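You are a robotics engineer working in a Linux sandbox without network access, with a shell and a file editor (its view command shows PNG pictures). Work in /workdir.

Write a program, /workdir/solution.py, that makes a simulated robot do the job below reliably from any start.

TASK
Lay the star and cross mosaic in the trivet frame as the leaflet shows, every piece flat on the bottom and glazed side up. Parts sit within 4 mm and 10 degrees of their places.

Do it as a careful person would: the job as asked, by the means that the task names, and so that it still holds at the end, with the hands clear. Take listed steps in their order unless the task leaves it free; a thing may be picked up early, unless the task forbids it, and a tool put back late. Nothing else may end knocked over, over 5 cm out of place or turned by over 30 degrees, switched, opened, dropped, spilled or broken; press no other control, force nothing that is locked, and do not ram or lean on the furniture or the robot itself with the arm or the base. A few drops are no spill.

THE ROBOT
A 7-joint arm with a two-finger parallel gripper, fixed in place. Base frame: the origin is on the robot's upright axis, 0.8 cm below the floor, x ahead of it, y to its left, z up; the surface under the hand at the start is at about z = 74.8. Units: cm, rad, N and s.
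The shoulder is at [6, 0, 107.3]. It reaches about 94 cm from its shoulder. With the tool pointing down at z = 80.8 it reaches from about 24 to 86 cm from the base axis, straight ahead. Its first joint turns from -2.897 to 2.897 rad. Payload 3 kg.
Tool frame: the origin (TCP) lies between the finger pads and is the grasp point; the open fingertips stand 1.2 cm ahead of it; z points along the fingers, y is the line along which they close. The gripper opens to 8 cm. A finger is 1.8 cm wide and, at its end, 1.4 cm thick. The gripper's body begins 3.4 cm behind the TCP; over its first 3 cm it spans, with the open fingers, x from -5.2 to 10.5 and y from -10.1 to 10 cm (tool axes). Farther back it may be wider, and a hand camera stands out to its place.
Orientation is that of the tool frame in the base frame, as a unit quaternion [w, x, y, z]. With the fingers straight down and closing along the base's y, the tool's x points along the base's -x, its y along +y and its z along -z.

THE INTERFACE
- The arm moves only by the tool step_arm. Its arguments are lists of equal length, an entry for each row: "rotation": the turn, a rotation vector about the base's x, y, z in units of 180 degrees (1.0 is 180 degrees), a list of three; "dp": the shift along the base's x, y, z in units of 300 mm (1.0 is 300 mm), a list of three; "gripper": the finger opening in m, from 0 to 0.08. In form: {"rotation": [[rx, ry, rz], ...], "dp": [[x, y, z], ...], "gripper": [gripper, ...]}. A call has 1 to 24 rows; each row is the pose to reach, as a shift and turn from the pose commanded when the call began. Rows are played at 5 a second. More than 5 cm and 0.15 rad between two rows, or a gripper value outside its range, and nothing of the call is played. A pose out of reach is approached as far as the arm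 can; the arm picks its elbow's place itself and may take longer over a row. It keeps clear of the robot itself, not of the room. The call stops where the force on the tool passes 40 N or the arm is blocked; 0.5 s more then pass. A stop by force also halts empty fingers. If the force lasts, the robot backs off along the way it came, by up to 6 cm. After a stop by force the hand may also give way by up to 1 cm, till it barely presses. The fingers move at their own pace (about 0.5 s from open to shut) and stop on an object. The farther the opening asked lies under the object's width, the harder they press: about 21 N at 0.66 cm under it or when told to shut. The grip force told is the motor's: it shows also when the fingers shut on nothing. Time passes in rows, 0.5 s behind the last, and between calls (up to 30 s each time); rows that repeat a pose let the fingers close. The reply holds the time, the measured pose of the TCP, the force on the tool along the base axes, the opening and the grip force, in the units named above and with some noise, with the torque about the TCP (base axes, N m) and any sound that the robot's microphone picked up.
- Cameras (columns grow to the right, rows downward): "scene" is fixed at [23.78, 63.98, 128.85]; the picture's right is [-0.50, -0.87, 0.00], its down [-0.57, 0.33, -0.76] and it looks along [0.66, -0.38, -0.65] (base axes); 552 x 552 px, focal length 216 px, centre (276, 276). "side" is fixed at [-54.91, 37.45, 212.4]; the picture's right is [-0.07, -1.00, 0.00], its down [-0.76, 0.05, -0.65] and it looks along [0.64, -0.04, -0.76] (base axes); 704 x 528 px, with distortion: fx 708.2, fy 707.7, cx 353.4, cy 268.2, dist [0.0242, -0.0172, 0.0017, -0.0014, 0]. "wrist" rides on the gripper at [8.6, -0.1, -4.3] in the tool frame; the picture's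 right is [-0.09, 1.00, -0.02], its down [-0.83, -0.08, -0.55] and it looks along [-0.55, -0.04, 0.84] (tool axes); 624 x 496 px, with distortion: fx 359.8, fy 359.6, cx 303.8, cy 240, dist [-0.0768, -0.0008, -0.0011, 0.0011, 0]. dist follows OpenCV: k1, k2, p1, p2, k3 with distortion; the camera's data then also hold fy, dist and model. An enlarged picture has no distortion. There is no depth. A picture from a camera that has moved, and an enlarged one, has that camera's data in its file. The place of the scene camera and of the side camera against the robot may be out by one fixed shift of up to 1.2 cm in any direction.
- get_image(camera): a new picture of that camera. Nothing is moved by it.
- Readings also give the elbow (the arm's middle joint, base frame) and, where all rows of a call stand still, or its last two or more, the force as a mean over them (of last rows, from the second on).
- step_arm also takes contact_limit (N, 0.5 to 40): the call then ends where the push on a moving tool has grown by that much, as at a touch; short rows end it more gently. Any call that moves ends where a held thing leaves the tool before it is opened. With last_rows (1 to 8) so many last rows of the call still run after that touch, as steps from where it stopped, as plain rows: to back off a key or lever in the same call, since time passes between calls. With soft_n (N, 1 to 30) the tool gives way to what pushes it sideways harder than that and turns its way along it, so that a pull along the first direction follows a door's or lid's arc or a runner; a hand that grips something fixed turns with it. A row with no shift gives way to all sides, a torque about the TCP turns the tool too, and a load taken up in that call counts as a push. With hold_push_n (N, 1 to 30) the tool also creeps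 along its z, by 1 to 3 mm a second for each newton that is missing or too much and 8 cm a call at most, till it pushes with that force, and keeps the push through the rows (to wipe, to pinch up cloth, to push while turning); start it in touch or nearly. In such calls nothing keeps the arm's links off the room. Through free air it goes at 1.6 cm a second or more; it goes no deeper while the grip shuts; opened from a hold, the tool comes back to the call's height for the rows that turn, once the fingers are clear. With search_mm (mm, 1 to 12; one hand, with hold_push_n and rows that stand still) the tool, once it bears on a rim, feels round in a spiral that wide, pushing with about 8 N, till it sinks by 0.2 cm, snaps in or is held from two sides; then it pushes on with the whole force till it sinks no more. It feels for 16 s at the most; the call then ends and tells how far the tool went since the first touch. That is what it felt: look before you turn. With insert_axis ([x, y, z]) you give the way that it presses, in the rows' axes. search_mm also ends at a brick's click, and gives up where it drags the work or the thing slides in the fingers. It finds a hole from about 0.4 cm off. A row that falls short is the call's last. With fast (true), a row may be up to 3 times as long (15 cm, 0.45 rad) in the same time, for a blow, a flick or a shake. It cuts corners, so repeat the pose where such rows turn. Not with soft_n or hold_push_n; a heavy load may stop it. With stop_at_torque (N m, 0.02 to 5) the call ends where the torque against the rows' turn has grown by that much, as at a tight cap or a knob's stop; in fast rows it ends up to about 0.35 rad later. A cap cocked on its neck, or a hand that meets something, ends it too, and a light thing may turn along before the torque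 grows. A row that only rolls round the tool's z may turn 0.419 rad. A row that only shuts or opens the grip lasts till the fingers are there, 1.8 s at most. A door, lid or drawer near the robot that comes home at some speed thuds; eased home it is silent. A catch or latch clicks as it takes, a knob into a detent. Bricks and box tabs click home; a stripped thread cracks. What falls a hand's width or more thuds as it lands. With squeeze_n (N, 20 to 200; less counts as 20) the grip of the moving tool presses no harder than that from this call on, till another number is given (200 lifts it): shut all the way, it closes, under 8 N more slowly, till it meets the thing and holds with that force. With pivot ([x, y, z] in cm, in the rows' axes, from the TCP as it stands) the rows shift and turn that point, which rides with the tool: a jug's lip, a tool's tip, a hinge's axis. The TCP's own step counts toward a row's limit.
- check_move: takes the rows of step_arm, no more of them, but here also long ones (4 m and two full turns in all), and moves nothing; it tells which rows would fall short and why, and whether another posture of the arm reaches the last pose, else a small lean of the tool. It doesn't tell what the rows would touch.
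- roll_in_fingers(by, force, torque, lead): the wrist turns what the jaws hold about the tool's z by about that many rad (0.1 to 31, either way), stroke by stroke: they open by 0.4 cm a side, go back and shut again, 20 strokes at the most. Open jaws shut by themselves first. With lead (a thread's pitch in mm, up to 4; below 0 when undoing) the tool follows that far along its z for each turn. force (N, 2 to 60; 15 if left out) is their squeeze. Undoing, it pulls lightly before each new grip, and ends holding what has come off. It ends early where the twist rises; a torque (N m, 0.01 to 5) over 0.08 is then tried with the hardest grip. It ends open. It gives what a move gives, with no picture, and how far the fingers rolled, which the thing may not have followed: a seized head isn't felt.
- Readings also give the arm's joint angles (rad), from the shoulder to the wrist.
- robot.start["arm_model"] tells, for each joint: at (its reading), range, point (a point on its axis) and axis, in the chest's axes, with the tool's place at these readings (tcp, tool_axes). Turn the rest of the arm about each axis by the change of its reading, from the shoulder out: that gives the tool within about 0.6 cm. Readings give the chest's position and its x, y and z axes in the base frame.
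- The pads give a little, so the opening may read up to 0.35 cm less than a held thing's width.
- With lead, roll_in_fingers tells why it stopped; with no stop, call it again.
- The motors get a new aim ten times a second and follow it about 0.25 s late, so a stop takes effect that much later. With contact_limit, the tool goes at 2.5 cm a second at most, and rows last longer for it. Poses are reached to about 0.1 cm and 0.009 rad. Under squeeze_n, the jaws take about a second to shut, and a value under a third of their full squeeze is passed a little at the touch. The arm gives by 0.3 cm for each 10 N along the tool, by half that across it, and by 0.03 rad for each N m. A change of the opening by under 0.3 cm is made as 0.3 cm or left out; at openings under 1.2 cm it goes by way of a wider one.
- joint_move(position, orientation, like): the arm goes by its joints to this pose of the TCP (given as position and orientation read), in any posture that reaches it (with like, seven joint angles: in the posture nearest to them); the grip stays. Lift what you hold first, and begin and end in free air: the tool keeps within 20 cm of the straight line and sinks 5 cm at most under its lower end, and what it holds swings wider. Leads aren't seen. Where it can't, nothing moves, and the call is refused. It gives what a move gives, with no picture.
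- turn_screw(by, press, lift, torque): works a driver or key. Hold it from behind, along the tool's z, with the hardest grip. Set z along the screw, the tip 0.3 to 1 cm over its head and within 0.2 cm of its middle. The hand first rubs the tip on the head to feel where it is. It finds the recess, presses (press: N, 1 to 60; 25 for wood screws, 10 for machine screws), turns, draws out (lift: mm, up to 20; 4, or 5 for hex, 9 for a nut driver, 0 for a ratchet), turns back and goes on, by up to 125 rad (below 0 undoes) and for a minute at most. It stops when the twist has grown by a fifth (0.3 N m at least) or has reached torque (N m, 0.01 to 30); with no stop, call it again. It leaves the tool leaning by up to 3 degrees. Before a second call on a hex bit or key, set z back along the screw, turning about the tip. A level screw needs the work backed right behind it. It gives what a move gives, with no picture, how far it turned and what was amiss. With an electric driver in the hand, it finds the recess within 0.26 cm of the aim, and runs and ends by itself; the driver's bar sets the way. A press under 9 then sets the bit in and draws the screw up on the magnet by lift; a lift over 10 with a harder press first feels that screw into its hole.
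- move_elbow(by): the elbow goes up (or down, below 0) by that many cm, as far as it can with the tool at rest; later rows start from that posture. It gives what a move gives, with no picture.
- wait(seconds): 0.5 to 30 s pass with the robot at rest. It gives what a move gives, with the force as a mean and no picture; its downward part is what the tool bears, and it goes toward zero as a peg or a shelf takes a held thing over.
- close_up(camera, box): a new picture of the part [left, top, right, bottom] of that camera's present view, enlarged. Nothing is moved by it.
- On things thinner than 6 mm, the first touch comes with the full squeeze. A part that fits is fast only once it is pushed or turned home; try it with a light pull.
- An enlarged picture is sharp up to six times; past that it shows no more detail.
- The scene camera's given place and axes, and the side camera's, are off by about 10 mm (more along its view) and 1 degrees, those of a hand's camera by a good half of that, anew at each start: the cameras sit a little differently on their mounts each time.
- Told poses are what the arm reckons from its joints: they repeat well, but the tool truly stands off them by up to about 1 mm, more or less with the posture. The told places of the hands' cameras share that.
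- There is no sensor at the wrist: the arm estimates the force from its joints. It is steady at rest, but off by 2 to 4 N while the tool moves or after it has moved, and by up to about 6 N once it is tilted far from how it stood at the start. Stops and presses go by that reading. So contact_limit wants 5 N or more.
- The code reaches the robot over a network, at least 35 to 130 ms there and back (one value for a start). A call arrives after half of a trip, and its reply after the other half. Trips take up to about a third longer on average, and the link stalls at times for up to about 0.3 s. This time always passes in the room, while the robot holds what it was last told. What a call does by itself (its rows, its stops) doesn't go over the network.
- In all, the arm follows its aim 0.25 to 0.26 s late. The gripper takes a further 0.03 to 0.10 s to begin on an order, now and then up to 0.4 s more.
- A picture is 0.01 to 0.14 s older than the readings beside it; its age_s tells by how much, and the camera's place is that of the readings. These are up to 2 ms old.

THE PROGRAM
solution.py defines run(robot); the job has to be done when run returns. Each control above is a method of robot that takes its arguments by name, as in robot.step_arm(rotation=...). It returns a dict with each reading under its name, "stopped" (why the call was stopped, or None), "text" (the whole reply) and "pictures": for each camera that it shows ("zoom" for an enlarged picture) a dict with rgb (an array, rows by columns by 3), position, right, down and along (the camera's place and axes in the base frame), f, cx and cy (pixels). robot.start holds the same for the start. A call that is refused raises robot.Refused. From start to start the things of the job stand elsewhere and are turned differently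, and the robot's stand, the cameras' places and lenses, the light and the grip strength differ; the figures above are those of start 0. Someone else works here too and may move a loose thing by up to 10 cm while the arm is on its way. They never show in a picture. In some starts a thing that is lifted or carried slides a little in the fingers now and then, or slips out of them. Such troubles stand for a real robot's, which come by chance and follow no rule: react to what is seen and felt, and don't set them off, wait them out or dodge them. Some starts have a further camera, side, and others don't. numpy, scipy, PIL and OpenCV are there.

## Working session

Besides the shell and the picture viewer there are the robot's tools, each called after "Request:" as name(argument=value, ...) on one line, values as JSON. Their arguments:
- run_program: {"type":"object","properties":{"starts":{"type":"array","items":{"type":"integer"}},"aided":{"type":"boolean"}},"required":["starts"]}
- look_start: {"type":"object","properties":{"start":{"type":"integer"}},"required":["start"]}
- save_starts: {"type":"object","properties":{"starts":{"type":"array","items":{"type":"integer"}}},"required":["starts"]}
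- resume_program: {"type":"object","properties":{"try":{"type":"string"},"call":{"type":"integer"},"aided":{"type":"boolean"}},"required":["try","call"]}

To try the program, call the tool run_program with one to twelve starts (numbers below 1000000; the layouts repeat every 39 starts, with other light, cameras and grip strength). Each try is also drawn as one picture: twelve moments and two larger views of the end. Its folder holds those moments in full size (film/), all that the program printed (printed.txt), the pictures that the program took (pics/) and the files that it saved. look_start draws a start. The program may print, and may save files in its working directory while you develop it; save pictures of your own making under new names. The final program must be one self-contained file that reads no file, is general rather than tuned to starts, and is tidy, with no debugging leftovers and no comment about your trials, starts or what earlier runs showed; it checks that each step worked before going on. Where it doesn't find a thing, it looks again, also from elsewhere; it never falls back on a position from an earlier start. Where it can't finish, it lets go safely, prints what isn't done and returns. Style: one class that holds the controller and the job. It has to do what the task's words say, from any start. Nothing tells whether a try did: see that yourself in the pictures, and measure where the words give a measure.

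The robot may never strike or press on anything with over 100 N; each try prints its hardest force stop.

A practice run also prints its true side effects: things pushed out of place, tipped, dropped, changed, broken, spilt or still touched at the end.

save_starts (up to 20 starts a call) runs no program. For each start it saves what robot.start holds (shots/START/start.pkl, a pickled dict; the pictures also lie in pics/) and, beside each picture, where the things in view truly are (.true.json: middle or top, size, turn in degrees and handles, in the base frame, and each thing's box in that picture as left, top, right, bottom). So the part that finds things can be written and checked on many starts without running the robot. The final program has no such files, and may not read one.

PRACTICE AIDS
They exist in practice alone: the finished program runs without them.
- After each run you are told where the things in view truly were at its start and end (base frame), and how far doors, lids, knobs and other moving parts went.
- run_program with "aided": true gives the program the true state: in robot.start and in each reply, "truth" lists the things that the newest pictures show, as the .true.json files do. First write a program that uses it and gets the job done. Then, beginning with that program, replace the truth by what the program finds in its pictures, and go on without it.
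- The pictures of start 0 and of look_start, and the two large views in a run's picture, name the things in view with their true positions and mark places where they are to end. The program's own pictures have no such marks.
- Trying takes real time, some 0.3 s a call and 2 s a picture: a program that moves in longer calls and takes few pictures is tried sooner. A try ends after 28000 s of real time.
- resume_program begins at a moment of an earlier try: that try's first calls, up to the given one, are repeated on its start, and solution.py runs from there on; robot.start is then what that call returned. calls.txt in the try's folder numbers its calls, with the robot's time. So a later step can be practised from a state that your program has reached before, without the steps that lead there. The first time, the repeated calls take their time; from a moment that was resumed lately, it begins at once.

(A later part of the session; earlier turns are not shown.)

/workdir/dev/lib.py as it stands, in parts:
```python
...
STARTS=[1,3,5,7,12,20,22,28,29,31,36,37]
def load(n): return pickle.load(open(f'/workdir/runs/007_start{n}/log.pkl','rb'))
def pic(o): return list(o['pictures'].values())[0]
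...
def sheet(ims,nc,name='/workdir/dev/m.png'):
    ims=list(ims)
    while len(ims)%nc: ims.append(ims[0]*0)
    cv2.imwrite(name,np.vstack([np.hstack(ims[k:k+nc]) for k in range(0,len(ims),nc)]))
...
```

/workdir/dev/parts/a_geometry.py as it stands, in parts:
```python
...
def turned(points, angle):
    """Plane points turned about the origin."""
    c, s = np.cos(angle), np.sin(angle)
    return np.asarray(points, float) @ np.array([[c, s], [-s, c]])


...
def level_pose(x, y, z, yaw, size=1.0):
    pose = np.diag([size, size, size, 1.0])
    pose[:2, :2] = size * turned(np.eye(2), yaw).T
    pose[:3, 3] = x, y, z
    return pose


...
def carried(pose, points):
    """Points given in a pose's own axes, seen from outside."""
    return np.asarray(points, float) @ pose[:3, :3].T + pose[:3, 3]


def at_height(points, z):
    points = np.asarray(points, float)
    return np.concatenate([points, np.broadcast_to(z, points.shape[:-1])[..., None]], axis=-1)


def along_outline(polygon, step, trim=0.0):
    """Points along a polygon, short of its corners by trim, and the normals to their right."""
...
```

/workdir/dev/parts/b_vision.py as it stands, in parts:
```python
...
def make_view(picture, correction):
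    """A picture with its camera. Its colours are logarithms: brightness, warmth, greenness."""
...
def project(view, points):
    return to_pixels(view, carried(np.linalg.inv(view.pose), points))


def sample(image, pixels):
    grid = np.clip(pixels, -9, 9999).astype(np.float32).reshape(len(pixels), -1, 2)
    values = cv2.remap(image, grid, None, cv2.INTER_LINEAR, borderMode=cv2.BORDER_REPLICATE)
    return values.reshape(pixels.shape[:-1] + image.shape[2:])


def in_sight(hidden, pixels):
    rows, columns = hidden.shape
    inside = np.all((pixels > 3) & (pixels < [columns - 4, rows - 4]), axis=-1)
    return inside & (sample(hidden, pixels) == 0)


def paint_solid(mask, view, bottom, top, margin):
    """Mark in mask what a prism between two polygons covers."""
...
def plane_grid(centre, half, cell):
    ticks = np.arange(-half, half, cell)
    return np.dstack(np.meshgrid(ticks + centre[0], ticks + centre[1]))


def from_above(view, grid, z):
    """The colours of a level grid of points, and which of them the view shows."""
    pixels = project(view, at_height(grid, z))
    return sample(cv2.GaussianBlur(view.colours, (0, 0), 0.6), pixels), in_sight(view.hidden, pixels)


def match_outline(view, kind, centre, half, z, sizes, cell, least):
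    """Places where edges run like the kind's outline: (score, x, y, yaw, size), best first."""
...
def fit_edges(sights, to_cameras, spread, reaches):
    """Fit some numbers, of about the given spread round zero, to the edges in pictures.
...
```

View /workdir/dev/m.png

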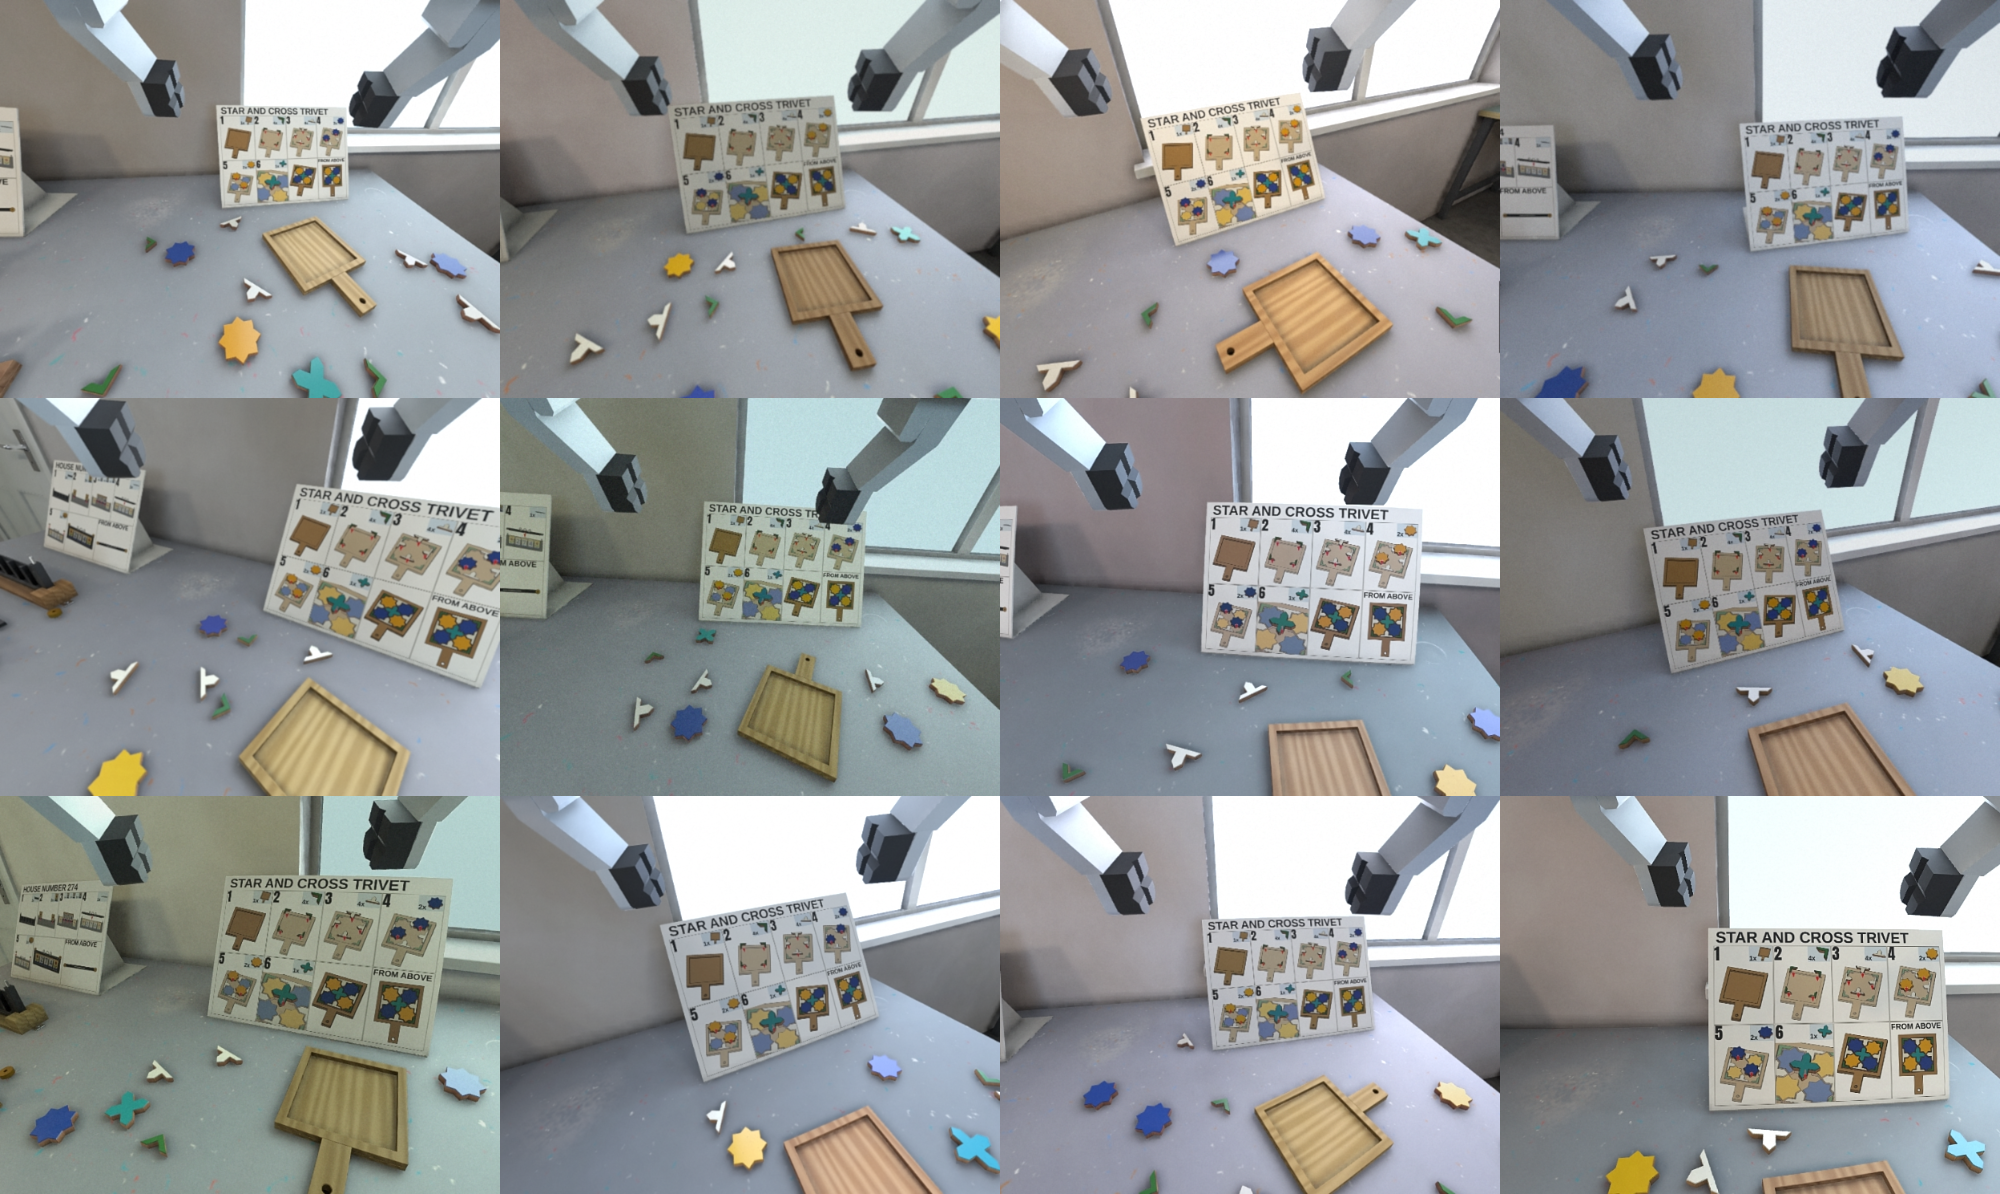

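View /workdir/dev/m2.png

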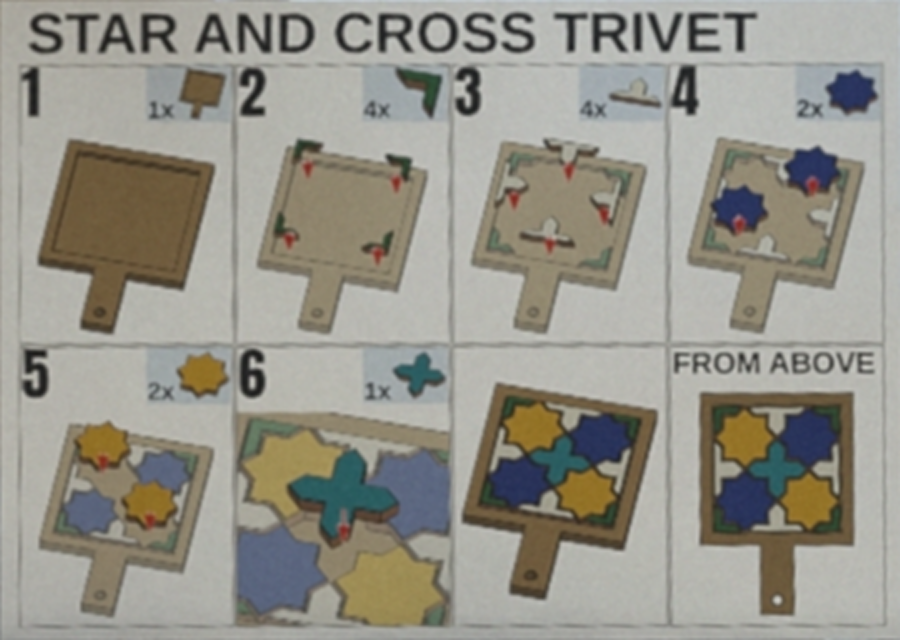

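```bash
cd /workdir/dev; cat > parts/c_things.py <<'E'
# ---------------------------------------------------------------------------- things in pictures
def fit_level(view, hidden, kind, pose, reaches, spread=(0.5, 0.5, 1e-3, 0.1, 1e-4)):
    """Fit a level thing's place, height, turn and size. Gives its pose, seen and agree."""
    def moved(d):
        return pose @ level_pose(*d[:4], 1 + d[4])

    to_camera = np.linalg.inv(view.pose)
    numbers, seen, agree = fit_edges([(view, hidden, kind)], lambda d: [to_camera @ moved(d)], spread, reaches)
    return moved(numbers), seen[0], agree[0]


def glaze_of(view, kind, pose):
    """A piece's colour, how uneven that is, and how it differs from what lies round it."""
    points, normals = along_outline(OUTLINE[kind], 0.2, 0.3)
    inside, outside = (sample(view.colours, project(view, carried(pose, at_height(points + side * normals, THICK))))
                       for side in (-0.33, 0.33))
    colour = np.median(inside, axis=0)
    return (colour, np.percentile(np.linalg.norm(inside - colour, axis=1), 70),
            np.percentile(np.linalg.norm(outside - colour, axis=1), 20))


def name_by_glaze(kind, tint):
    """What a piece of this kind is, given its colour less the table's; None if it can't be one."""
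    brightness, warmth, green = tint
    if kind == 'star':
        return 'yellow star' if warmth > 0.08 else 'blue star'
    fits = {'cross': warmth < -0.05 and green > 0.05,
            'edge': brightness > 0 and abs(warmth) < 0.3 and abs(green) < 0.18,
            'corner': green > 0.08 + 0.6 * abs(warmth + 0.08) - 0.02}[kind]
    return kind if fits else None


def find_pieces(view, kind, centre, half, z, size, table_colour):
    """The pieces of a kind that lie level at height z, within half of a centre."""
    pieces = []
    for _, x, y, yaw, _ in match_outline(view, kind, centre, half, z + THICK * size, [size], 0.16, 0.45)[:150]:
        pose = level_pose(x, y, z, yaw, size)
        ground = table_colour(view, (x, y))
        if not name_by_glaze(kind, glaze_of(view, kind, pose)[0] - ground):
            continue
        pose, seen, agree = fit_level(view, view.hidden, kind, pose, (0.3, 0.2, 0.15))
        colour, uneven, contrast = glaze_of(view, kind, pose)
        name = name_by_glaze(kind, colour - ground)
        if name and seen > 0.85 and agree > (0.7 if contrast > 2 * uneven + 0.08 else 0.88):
            pieces.append(SimpleNamespace(kind=kind, name=name, pose=pose, merit=seen * agree))
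    return pieces


# The leaflet's sheet in its own measure: 90 wide, 64 high, from the top left.
SHEET = np.array([90, 64])
SHEET_LEAN = 28 * DEG
SHEET_STARS = {(-1, 1): (74.4, 43.6), (1, 1): (80.9, 43.6), (-1, -1): (74.4, 50.1), (1, -1): (80.9, 50.1)}
SHEET_STAR_STEPS = [(85.1, 9.2), (20.2, 37.4)]


def sheet_sketch():
    """How dark and how colourful the leaflet is, whatever the colours of its stars."""
    sketch = np.zeros((640, 900, 2), np.float32)
    trivet = np.array([(70, 140), (215, 163), (183, 290), (125, 280), (113, 333), (80, 327), (92, 275), (38, 265)])
    for shift, tone in [((0, 0), (0.9, 0.7)), ((218, 0), (0.3, 0.3)), ((432, 0), (0.3, 0.3)),
                        ((648, 0), (0.5, 0.5)), ((0, 284), (0.5, 0.5)), ((432, 252), (1.0, 0.8))]:
        cv2.fillPoly(sketch, [trivet + shift], tone)
    for left, top, right, bottom, tone in [(30, 14, 755, 54, (0.5, 0)), (236, 415, 450, 627, (0.5, 0.6)),
                                           (700, 392, 853, 545, (1.0, 0.8)), (762, 545, 795, 614, (0.9, 0.7)),
                                           (674, 352, 875, 376, (0.4, 0))]:
        cv2.rectangle(sketch, (left, top), (right, bottom), tone, -1)
    for step in range(6):
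        left, top = 22 + 216 * (step % 4), 68 + 282 * (step // 4)
        cv2.rectangle(sketch, (left, top), (left + 26, top + 48), (0.9, 0), -1)
        cv2.circle(sketch, (left + 181, top + 24), 22, (0.2, 0.1) if step == 2 else (0.8, 0.8), -1)
    return cv2.resize(sketch, tuple(SHEET), interpolation=cv2.INTER_AREA)


def on_sheet(stand, z, spots):
    """Base points of spots on the leaflet. Its stand is the middle of its foot, yaw and width."""
    x, y, yaw, width = stand
    across, up = np.moveaxis((np.asarray(spots) - SHEET * [0.5, 1]) * [1, -1] * width / SHEET[0], -1, 0)
    return carried(level_pose(x, y, z, yaw), np.stack([across, up * np.sin(SHEET_LEAN), up * np.cos(SHEET_LEAN)], -1))


def find_leaflet(view, z):
    """The stand at which a leaflet on the table at height z fits a view best, and how well."""
    colourful = np.linalg.norm(view.colours[..., 1:] - np.median(view.colours[..., 1:], axis=(0, 1)), axis=2)
    tones = np.dstack([-view.colours[..., 0], colourful]).astype(np.float32)
    sketch = sheet_sketch()
    spots = np.dstack(np.meshgrid(np.arange(SHEET[0]), np.arange(SHEET[1]))) + 0.5

    def matcher(every):
        picture = cv2.GaussianBlur(tones, (0, 0), every * view.focal[0] / 280)
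        wanted = cv2.GaussianBlur(sketch, (0, 0), 0.4 * every)[2:-1:every, 2:-1:every]
        wanted = wanted - wanted.mean(axis=(0, 1))

        def mismatch(stand):
            got = sample(picture, project(view, on_sheet(stand, z, spots[2:-1:every, 2:-1:every])))
            got -= got.mean(axis=(0, 1))
            return -float((got * wanted).sum() / np.sqrt(((got ** 2 + 0.003).sum()) * (wanted ** 2).sum()))
        return mismatch

    def polished(mismatch, stand):
        simplex = stand + np.vstack([np.zeros(4), np.diag([1.5, 1.5, 0.08, 2])])
        return minimize(mismatch, stand, method='Nelder-Mead',
                        options={'initial_simplex': simplex, 'xatol': 0.02, 'fatol': 1e-4})

    heading = np.arctan2(view.pose[1, 2], view.pose[0, 2])
    stands = [np.array([*(view.pose[:2, 3] + turned([ahead, aside], heading)), heading + (turn - 90) * DEG, 43])
              for ahead in range(18, 70, 4) for aside in range(-30, 31, 3) for turn in (-36, -12, 12, 36)]
    rough = matcher(4)
    best = min((polished(rough, stand) for stand in sorted(stands, key=rough)[:8]), key=lambda r: r.fun)
    best = polished(matcher(1), best.x)
    return best.x, -best.fun


def read_stars(view, stand, z):
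    """The star that the leaflet shows in each quarter of the frame, and the order of their steps."""
    def name_at(spot):
        patch = project(view, on_sheet(stand, z, plane_grid(spot, 1.3, 0.5)))
        warmth = np.median(sample(view.colours, patch)[..., 1]) - paper
        return 'yellow star' if warmth > 0.3 else 'blue star' if warmth < -0.3 else None

    title = project(view, on_sheet(stand, z, np.linspace((3, 3), (87, 3), 80)))
    paper = np.median(sample(view.colours, title)[:, 1])
    return {quarter: name_at(spot) for quarter, spot in SHEET_STARS.items()}, [name_at(s) for s in SHEET_STAR_STEPS]


E
cat > t11.py <<'E'
import lib
from lib import *
C=pickle.load(open('calib.pkl','rb'))
TL={1:(91.3,57.1,87.4,-40),3:(93.0,41.5,87.6,-49),5:(86.4,49.4,86.6,-40),7:(83.1,51.8,85.8,-36),12:(61.1,68.0,86.6,-52),20:(81.0,67.0,88.2,-41),22:(70.6,59.8,86.6,-48),28:(90.8,36.0,87.0,-51),29:(53.1,82.2,88.8,-44),31:(89.2,-27.1,88.2,-84),36:(84.4,55.7,87.1,-38),37:(76.7,45.7,86.6,-42)}
for n in STARTS:
    st,L=load(n); corr,pose,s=C[n]; z=pose[2,3]; v=make_view(pic(L[8]),corr); t=TL[n]; k=(t[2]-z)*2/28.5; out=[]
    for lean in (25,30,35):
        lib.SHEET_LEAN=lean*DEG; t0=time.time(); stand,sc=find_leaflet(v,z)
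        e=turned(stand[:2]-t[:2],-t[3]*DEG)+[0,10.35*k]; out.append('%.3f (%.1f %.1f %.0f w%.1f)'%(sc,*e,stand[2]/DEG-t[3],stand[3]-45.2*k))
    q,o=read_stars(v,stand,z)
    print(n,*out,''.join((a or '?')[0] for a in [*q.values(),*o]),round(time.time()-t0,1),'other %.2f %.2f'%(find_leaflet(make_view(pic(L[0]),corr),z)[1],find_leaflet(make_view(st['pictures']['wrist'],corr),z)[1]))
E
python t11.py
```

```text
1 0.814 (0.2 0.7 0 w-0.4) 0.828 (0.4 0.7 -1 w0.1) 0.798 (0.6 0.8 -2 w0.8) ybbyby 0.3 other 0.29 0.38
3 0.804 (-0.0 1.2 1 w0.1) 0.816 (0.1 1.0 -0 w0.9) 0.786 (0.2 0.9 -1 w2.0) byybyb 0.3 other 0.29 0.51
5 0.798 (-0.0 1.1 1 w0.1) 0.813 (0.2 0.9 1 w0.6) 0.782 (0.4 0.8 -0 w1.4) byybyb 0.3 other 0.28 0.23
7 0.802 (0.3 0.6 1 w-0.0) 0.829 (0.6 0.4 0 w0.4) 0.788 (0.9 0.3 -1 w1.0) ybby?y 0.3 other 0.32 0.28
12 0.792 (-0.1 0.9 -1 w-0.0) 0.794 (-0.1 0.6 -0 w0.8) 0.776 (-0.2 0.4 -1 w1.6) ybby?y 0.3 other 0.20 0.29
20 0.763 (-0.0 1.1 -1 w-0.3) 0.772 (0.1 1.0 -1 w0.6) 0.752 (0.1 0.9 -2 w1.6) ybbyby 0.3 other 0.29 0.57
22 0.806 (-0.0 1.1 1 w-0.1) 0.813 (-0.0 0.7 1 w0.7) 0.790 (0.0 0.4 0 w1.6) byybyb 0.3 other 0.26 0.51
28 0.799 (0.1 1.0 -0 w-0.2) 0.811 (0.3 0.8 -1 w0.4) 0.781 (0.4 0.7 -2 w1.1) ybbyby 0.3 other 0.31 0.30
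29 0.813 (-0.2 1.4 0 w-0.3) 0.818 (-0.3 1.1 0 w0.8) 0.793 (-0.5 0.9 0 w2.0) ybbyby 0.3 other 0.21 0.30
31 0.793 (0.0 0.8 0 w0.3) 0.820 (0.3 0.5 -0 w1.0) 0.773 (0.5 0.3 -1 w1.7) ybby?y 0.3 other 0.29 0.50
36 0.810 (0.1 0.8 1 w0.3) 0.829 (0.3 0.7 0 w0.9) 0.792 (0.5 0.6 -1 w1.7) ybbyby 0.3 other 0.25 0.26
37 0.794 (0.1 0.7 0 w0.2) 0.819 (0.3 0.4 -0 w0.8) 0.778 (0.5 0.1 -1 w1.5) byybyb 0.4 other 0.29 0.52
```

```bash
cd /workdir/dev; sed -i 's/SHEET_LEAN = 28/SHEET_LEAN = 30/' parts/c_things.py; cat > t12.py <<'E'
from lib import *
C=pickle.load(open('calib.pkl','rb')); ims=[]
for n in [7,12,31,29,37,20]:
    st,L=load(n); corr,pose,s=C[n]; z=pose[2,3]; v=make_view(pic(L[8]),corr); stand,sc=find_leaflet(v,z)
    g=(np.dstack(np.meshgrid(np.arange(450),np.arange(320)))+.5)/5
    im=sample(pic(L[8])['rgb'][:,:,::-1].copy(),project(v,on_sheet(stand,z,g))).copy()
    for p in [*SHEET_STARS.values(),*SHEET_STAR_STEPS]: cv2.circle(im,(int(p[0]*5),int(p[1]*5)),6,(0,0,255))
    print(n,[sample(v.colours,project(v,on_sheet(stand,z,[p])))[0,1].round(2) for p in [*SHEET_STARS.values(),*SHEET_STAR_STEPS,(80,3)]])
    ims.append(im)
sheet(ims,3)
E
python t12.py
```

```text
7 [np.float32(1.11), np.float32(-0.87), np.float32(-0.86), np.float32(1.14), np.float32(-0.9), np.float32(1.14), np.float32(-0.07)]
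12 [np.float32(1.41), np.float32(-0.84), np.float32(-0.86), np.float32(1.41), np.float32(-0.08), np.float32(1.46), np.float32(-0.0)]
31 [np.float32(1.04), np.float32(-0.8), np.float32(-0.78), np.float32(1.04), np.float32(-0.81), np.float32(1.05), np.float32(-0.07)]
29 [np.float32(1.09), np.float32(-0.65), np.float32(-0.55), np.float32(1.08), np.float32(-0.62), np.float32(1.05), np.float32(0.06)]
37 [np.float32(-0.75), np.float32(1.44), np.float32(1.41), np.float32(-0.78), np.float32(1.3), np.float32(-0.78), np.float32(0.03)]
20 [np.float32(1.44), np.float32(-0.83), np.float32(-0.75), np.float32(1.52), np.float32(-0.82), np.float32(1.49), np.float32(-0.14)]
```

View /workdir/dev/m.png

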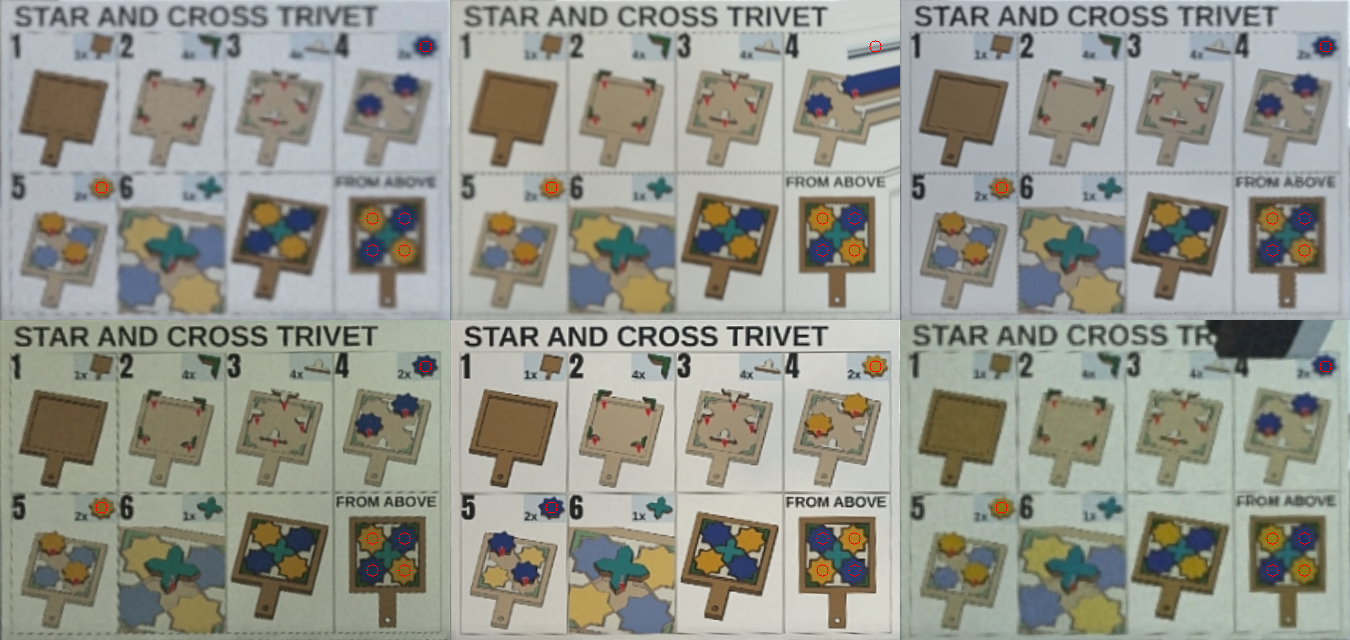

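```bash
cd /workdir/dev; cat >> parts/c_things.py <<'E'
def map_table(views, grid, z, frame):
    """Which cells of a grid are bare table in some view, and which lie within the table's edges."""
    ring = carried(frame, at_height(along_outline(OUTLINE['frame'] * 1.35, 0.5)[0], 0))
    round_frame = [sample(view.colours, pixels)[in_sight(view.hidden, pixels)]
                   for view in views for pixels in [project(view, ring)]]
    colour = np.median(np.vstack(round_frame), axis=0)
    bare = np.zeros(grid.shape[:2], bool)
    shown = bare.copy()
    for view in views:
        colours, seen = from_above(view, grid, z)
        tint = cv2.medianBlur(colours, 3) - colour
        seen &= np.linalg.norm(grid - view.pose[:2, 3], axis=2) < 1.4 * (view.pose[2, 3] - z)
        rough = ndimage.morphological_gradient(tint[..., 0], 3) > 0.16
        bare |= ndimage.binary_opening(seen & ~rough & (tint[..., 0] > -0.6)
                                       & (np.linalg.norm(tint[..., 1:], axis=2) < 0.12), np.ones((3, 3)))
        shown |= seen
    labels, _ = ndimage.label(bare)
    near_frame = bare & (np.linalg.norm(grid - frame[:2, 3], axis=2) < 16)
    bare = labels == np.bincount(labels[near_frame], minlength=1).argmax()
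    top = np.zeros(bare.shape, np.uint8)
    cv2.fillConvexPoly(top, cv2.convexHull(cv2.findNonZero(bare.astype(np.uint8))), 1)
    return bare, shown & (top > 0)


E
cat > t13.py <<'E'
from lib import *
C=pickle.load(open('calib.pkl','rb')); ims=[]
for n in STARTS:
    st,L=load(n); corr,pose,s=C[n]; z=pose[2,3]; V=[make_view(pic(o),corr) for o in L[:8]]
    for v,o in zip(V,L):
        q=o['arm']['orientation']; T=np.eye(4); T[:3,:3]=Rotation.from_quat([*q[1:],q[0]]).as_matrix(); T[:3,3]=o['arm']['position']
        for sg in (1,-1):
            paint_solid(v.hidden,v,carried(T,[(x,sg*y,1.25) for x,y in [(-1,4),(1,4),(1,5.5),(-1,5.5)]]),carried(T,[(x,sg*y,-3.6) for x,y in [(-1.1,4),(1.1,4),(1.1,7.3),(-1.1,7.3)]]),4)
    g=plane_grid(pose[:2,3],70,.5); bare,top=map_table(V,g,z,pose)
    mos=np.nanmedian([np.where(in_sight(v.hidden,p)[...,None],sample(pic(o)['rgb'][:,:,::-1].copy(),p),np.nan) for v,o in zip(V,L) for p in [project(v,at_height(g,z))]],axis=0)
    im=np.nan_to_num(mos).astype(np.uint8); im[top&~bare,2]=255; im[bare,1]=200
    stand,sc=find_leaflet(make_view(pic(L[8]),corr),z)
    cv2.polylines(im,[((on_sheet(stand,z,[(0,0),(90,0),(90,64),(0,64)])[:,:2]-g[0,0])*2).astype(np.int32)],True,(255,0,0))
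    ims.append(cv2.resize(im,(480,480)))
sheet(ims,4)
E
python t13.py 2>&1 | grep -v -i 'warn\|nanmed'
```

```text
(no output)
```

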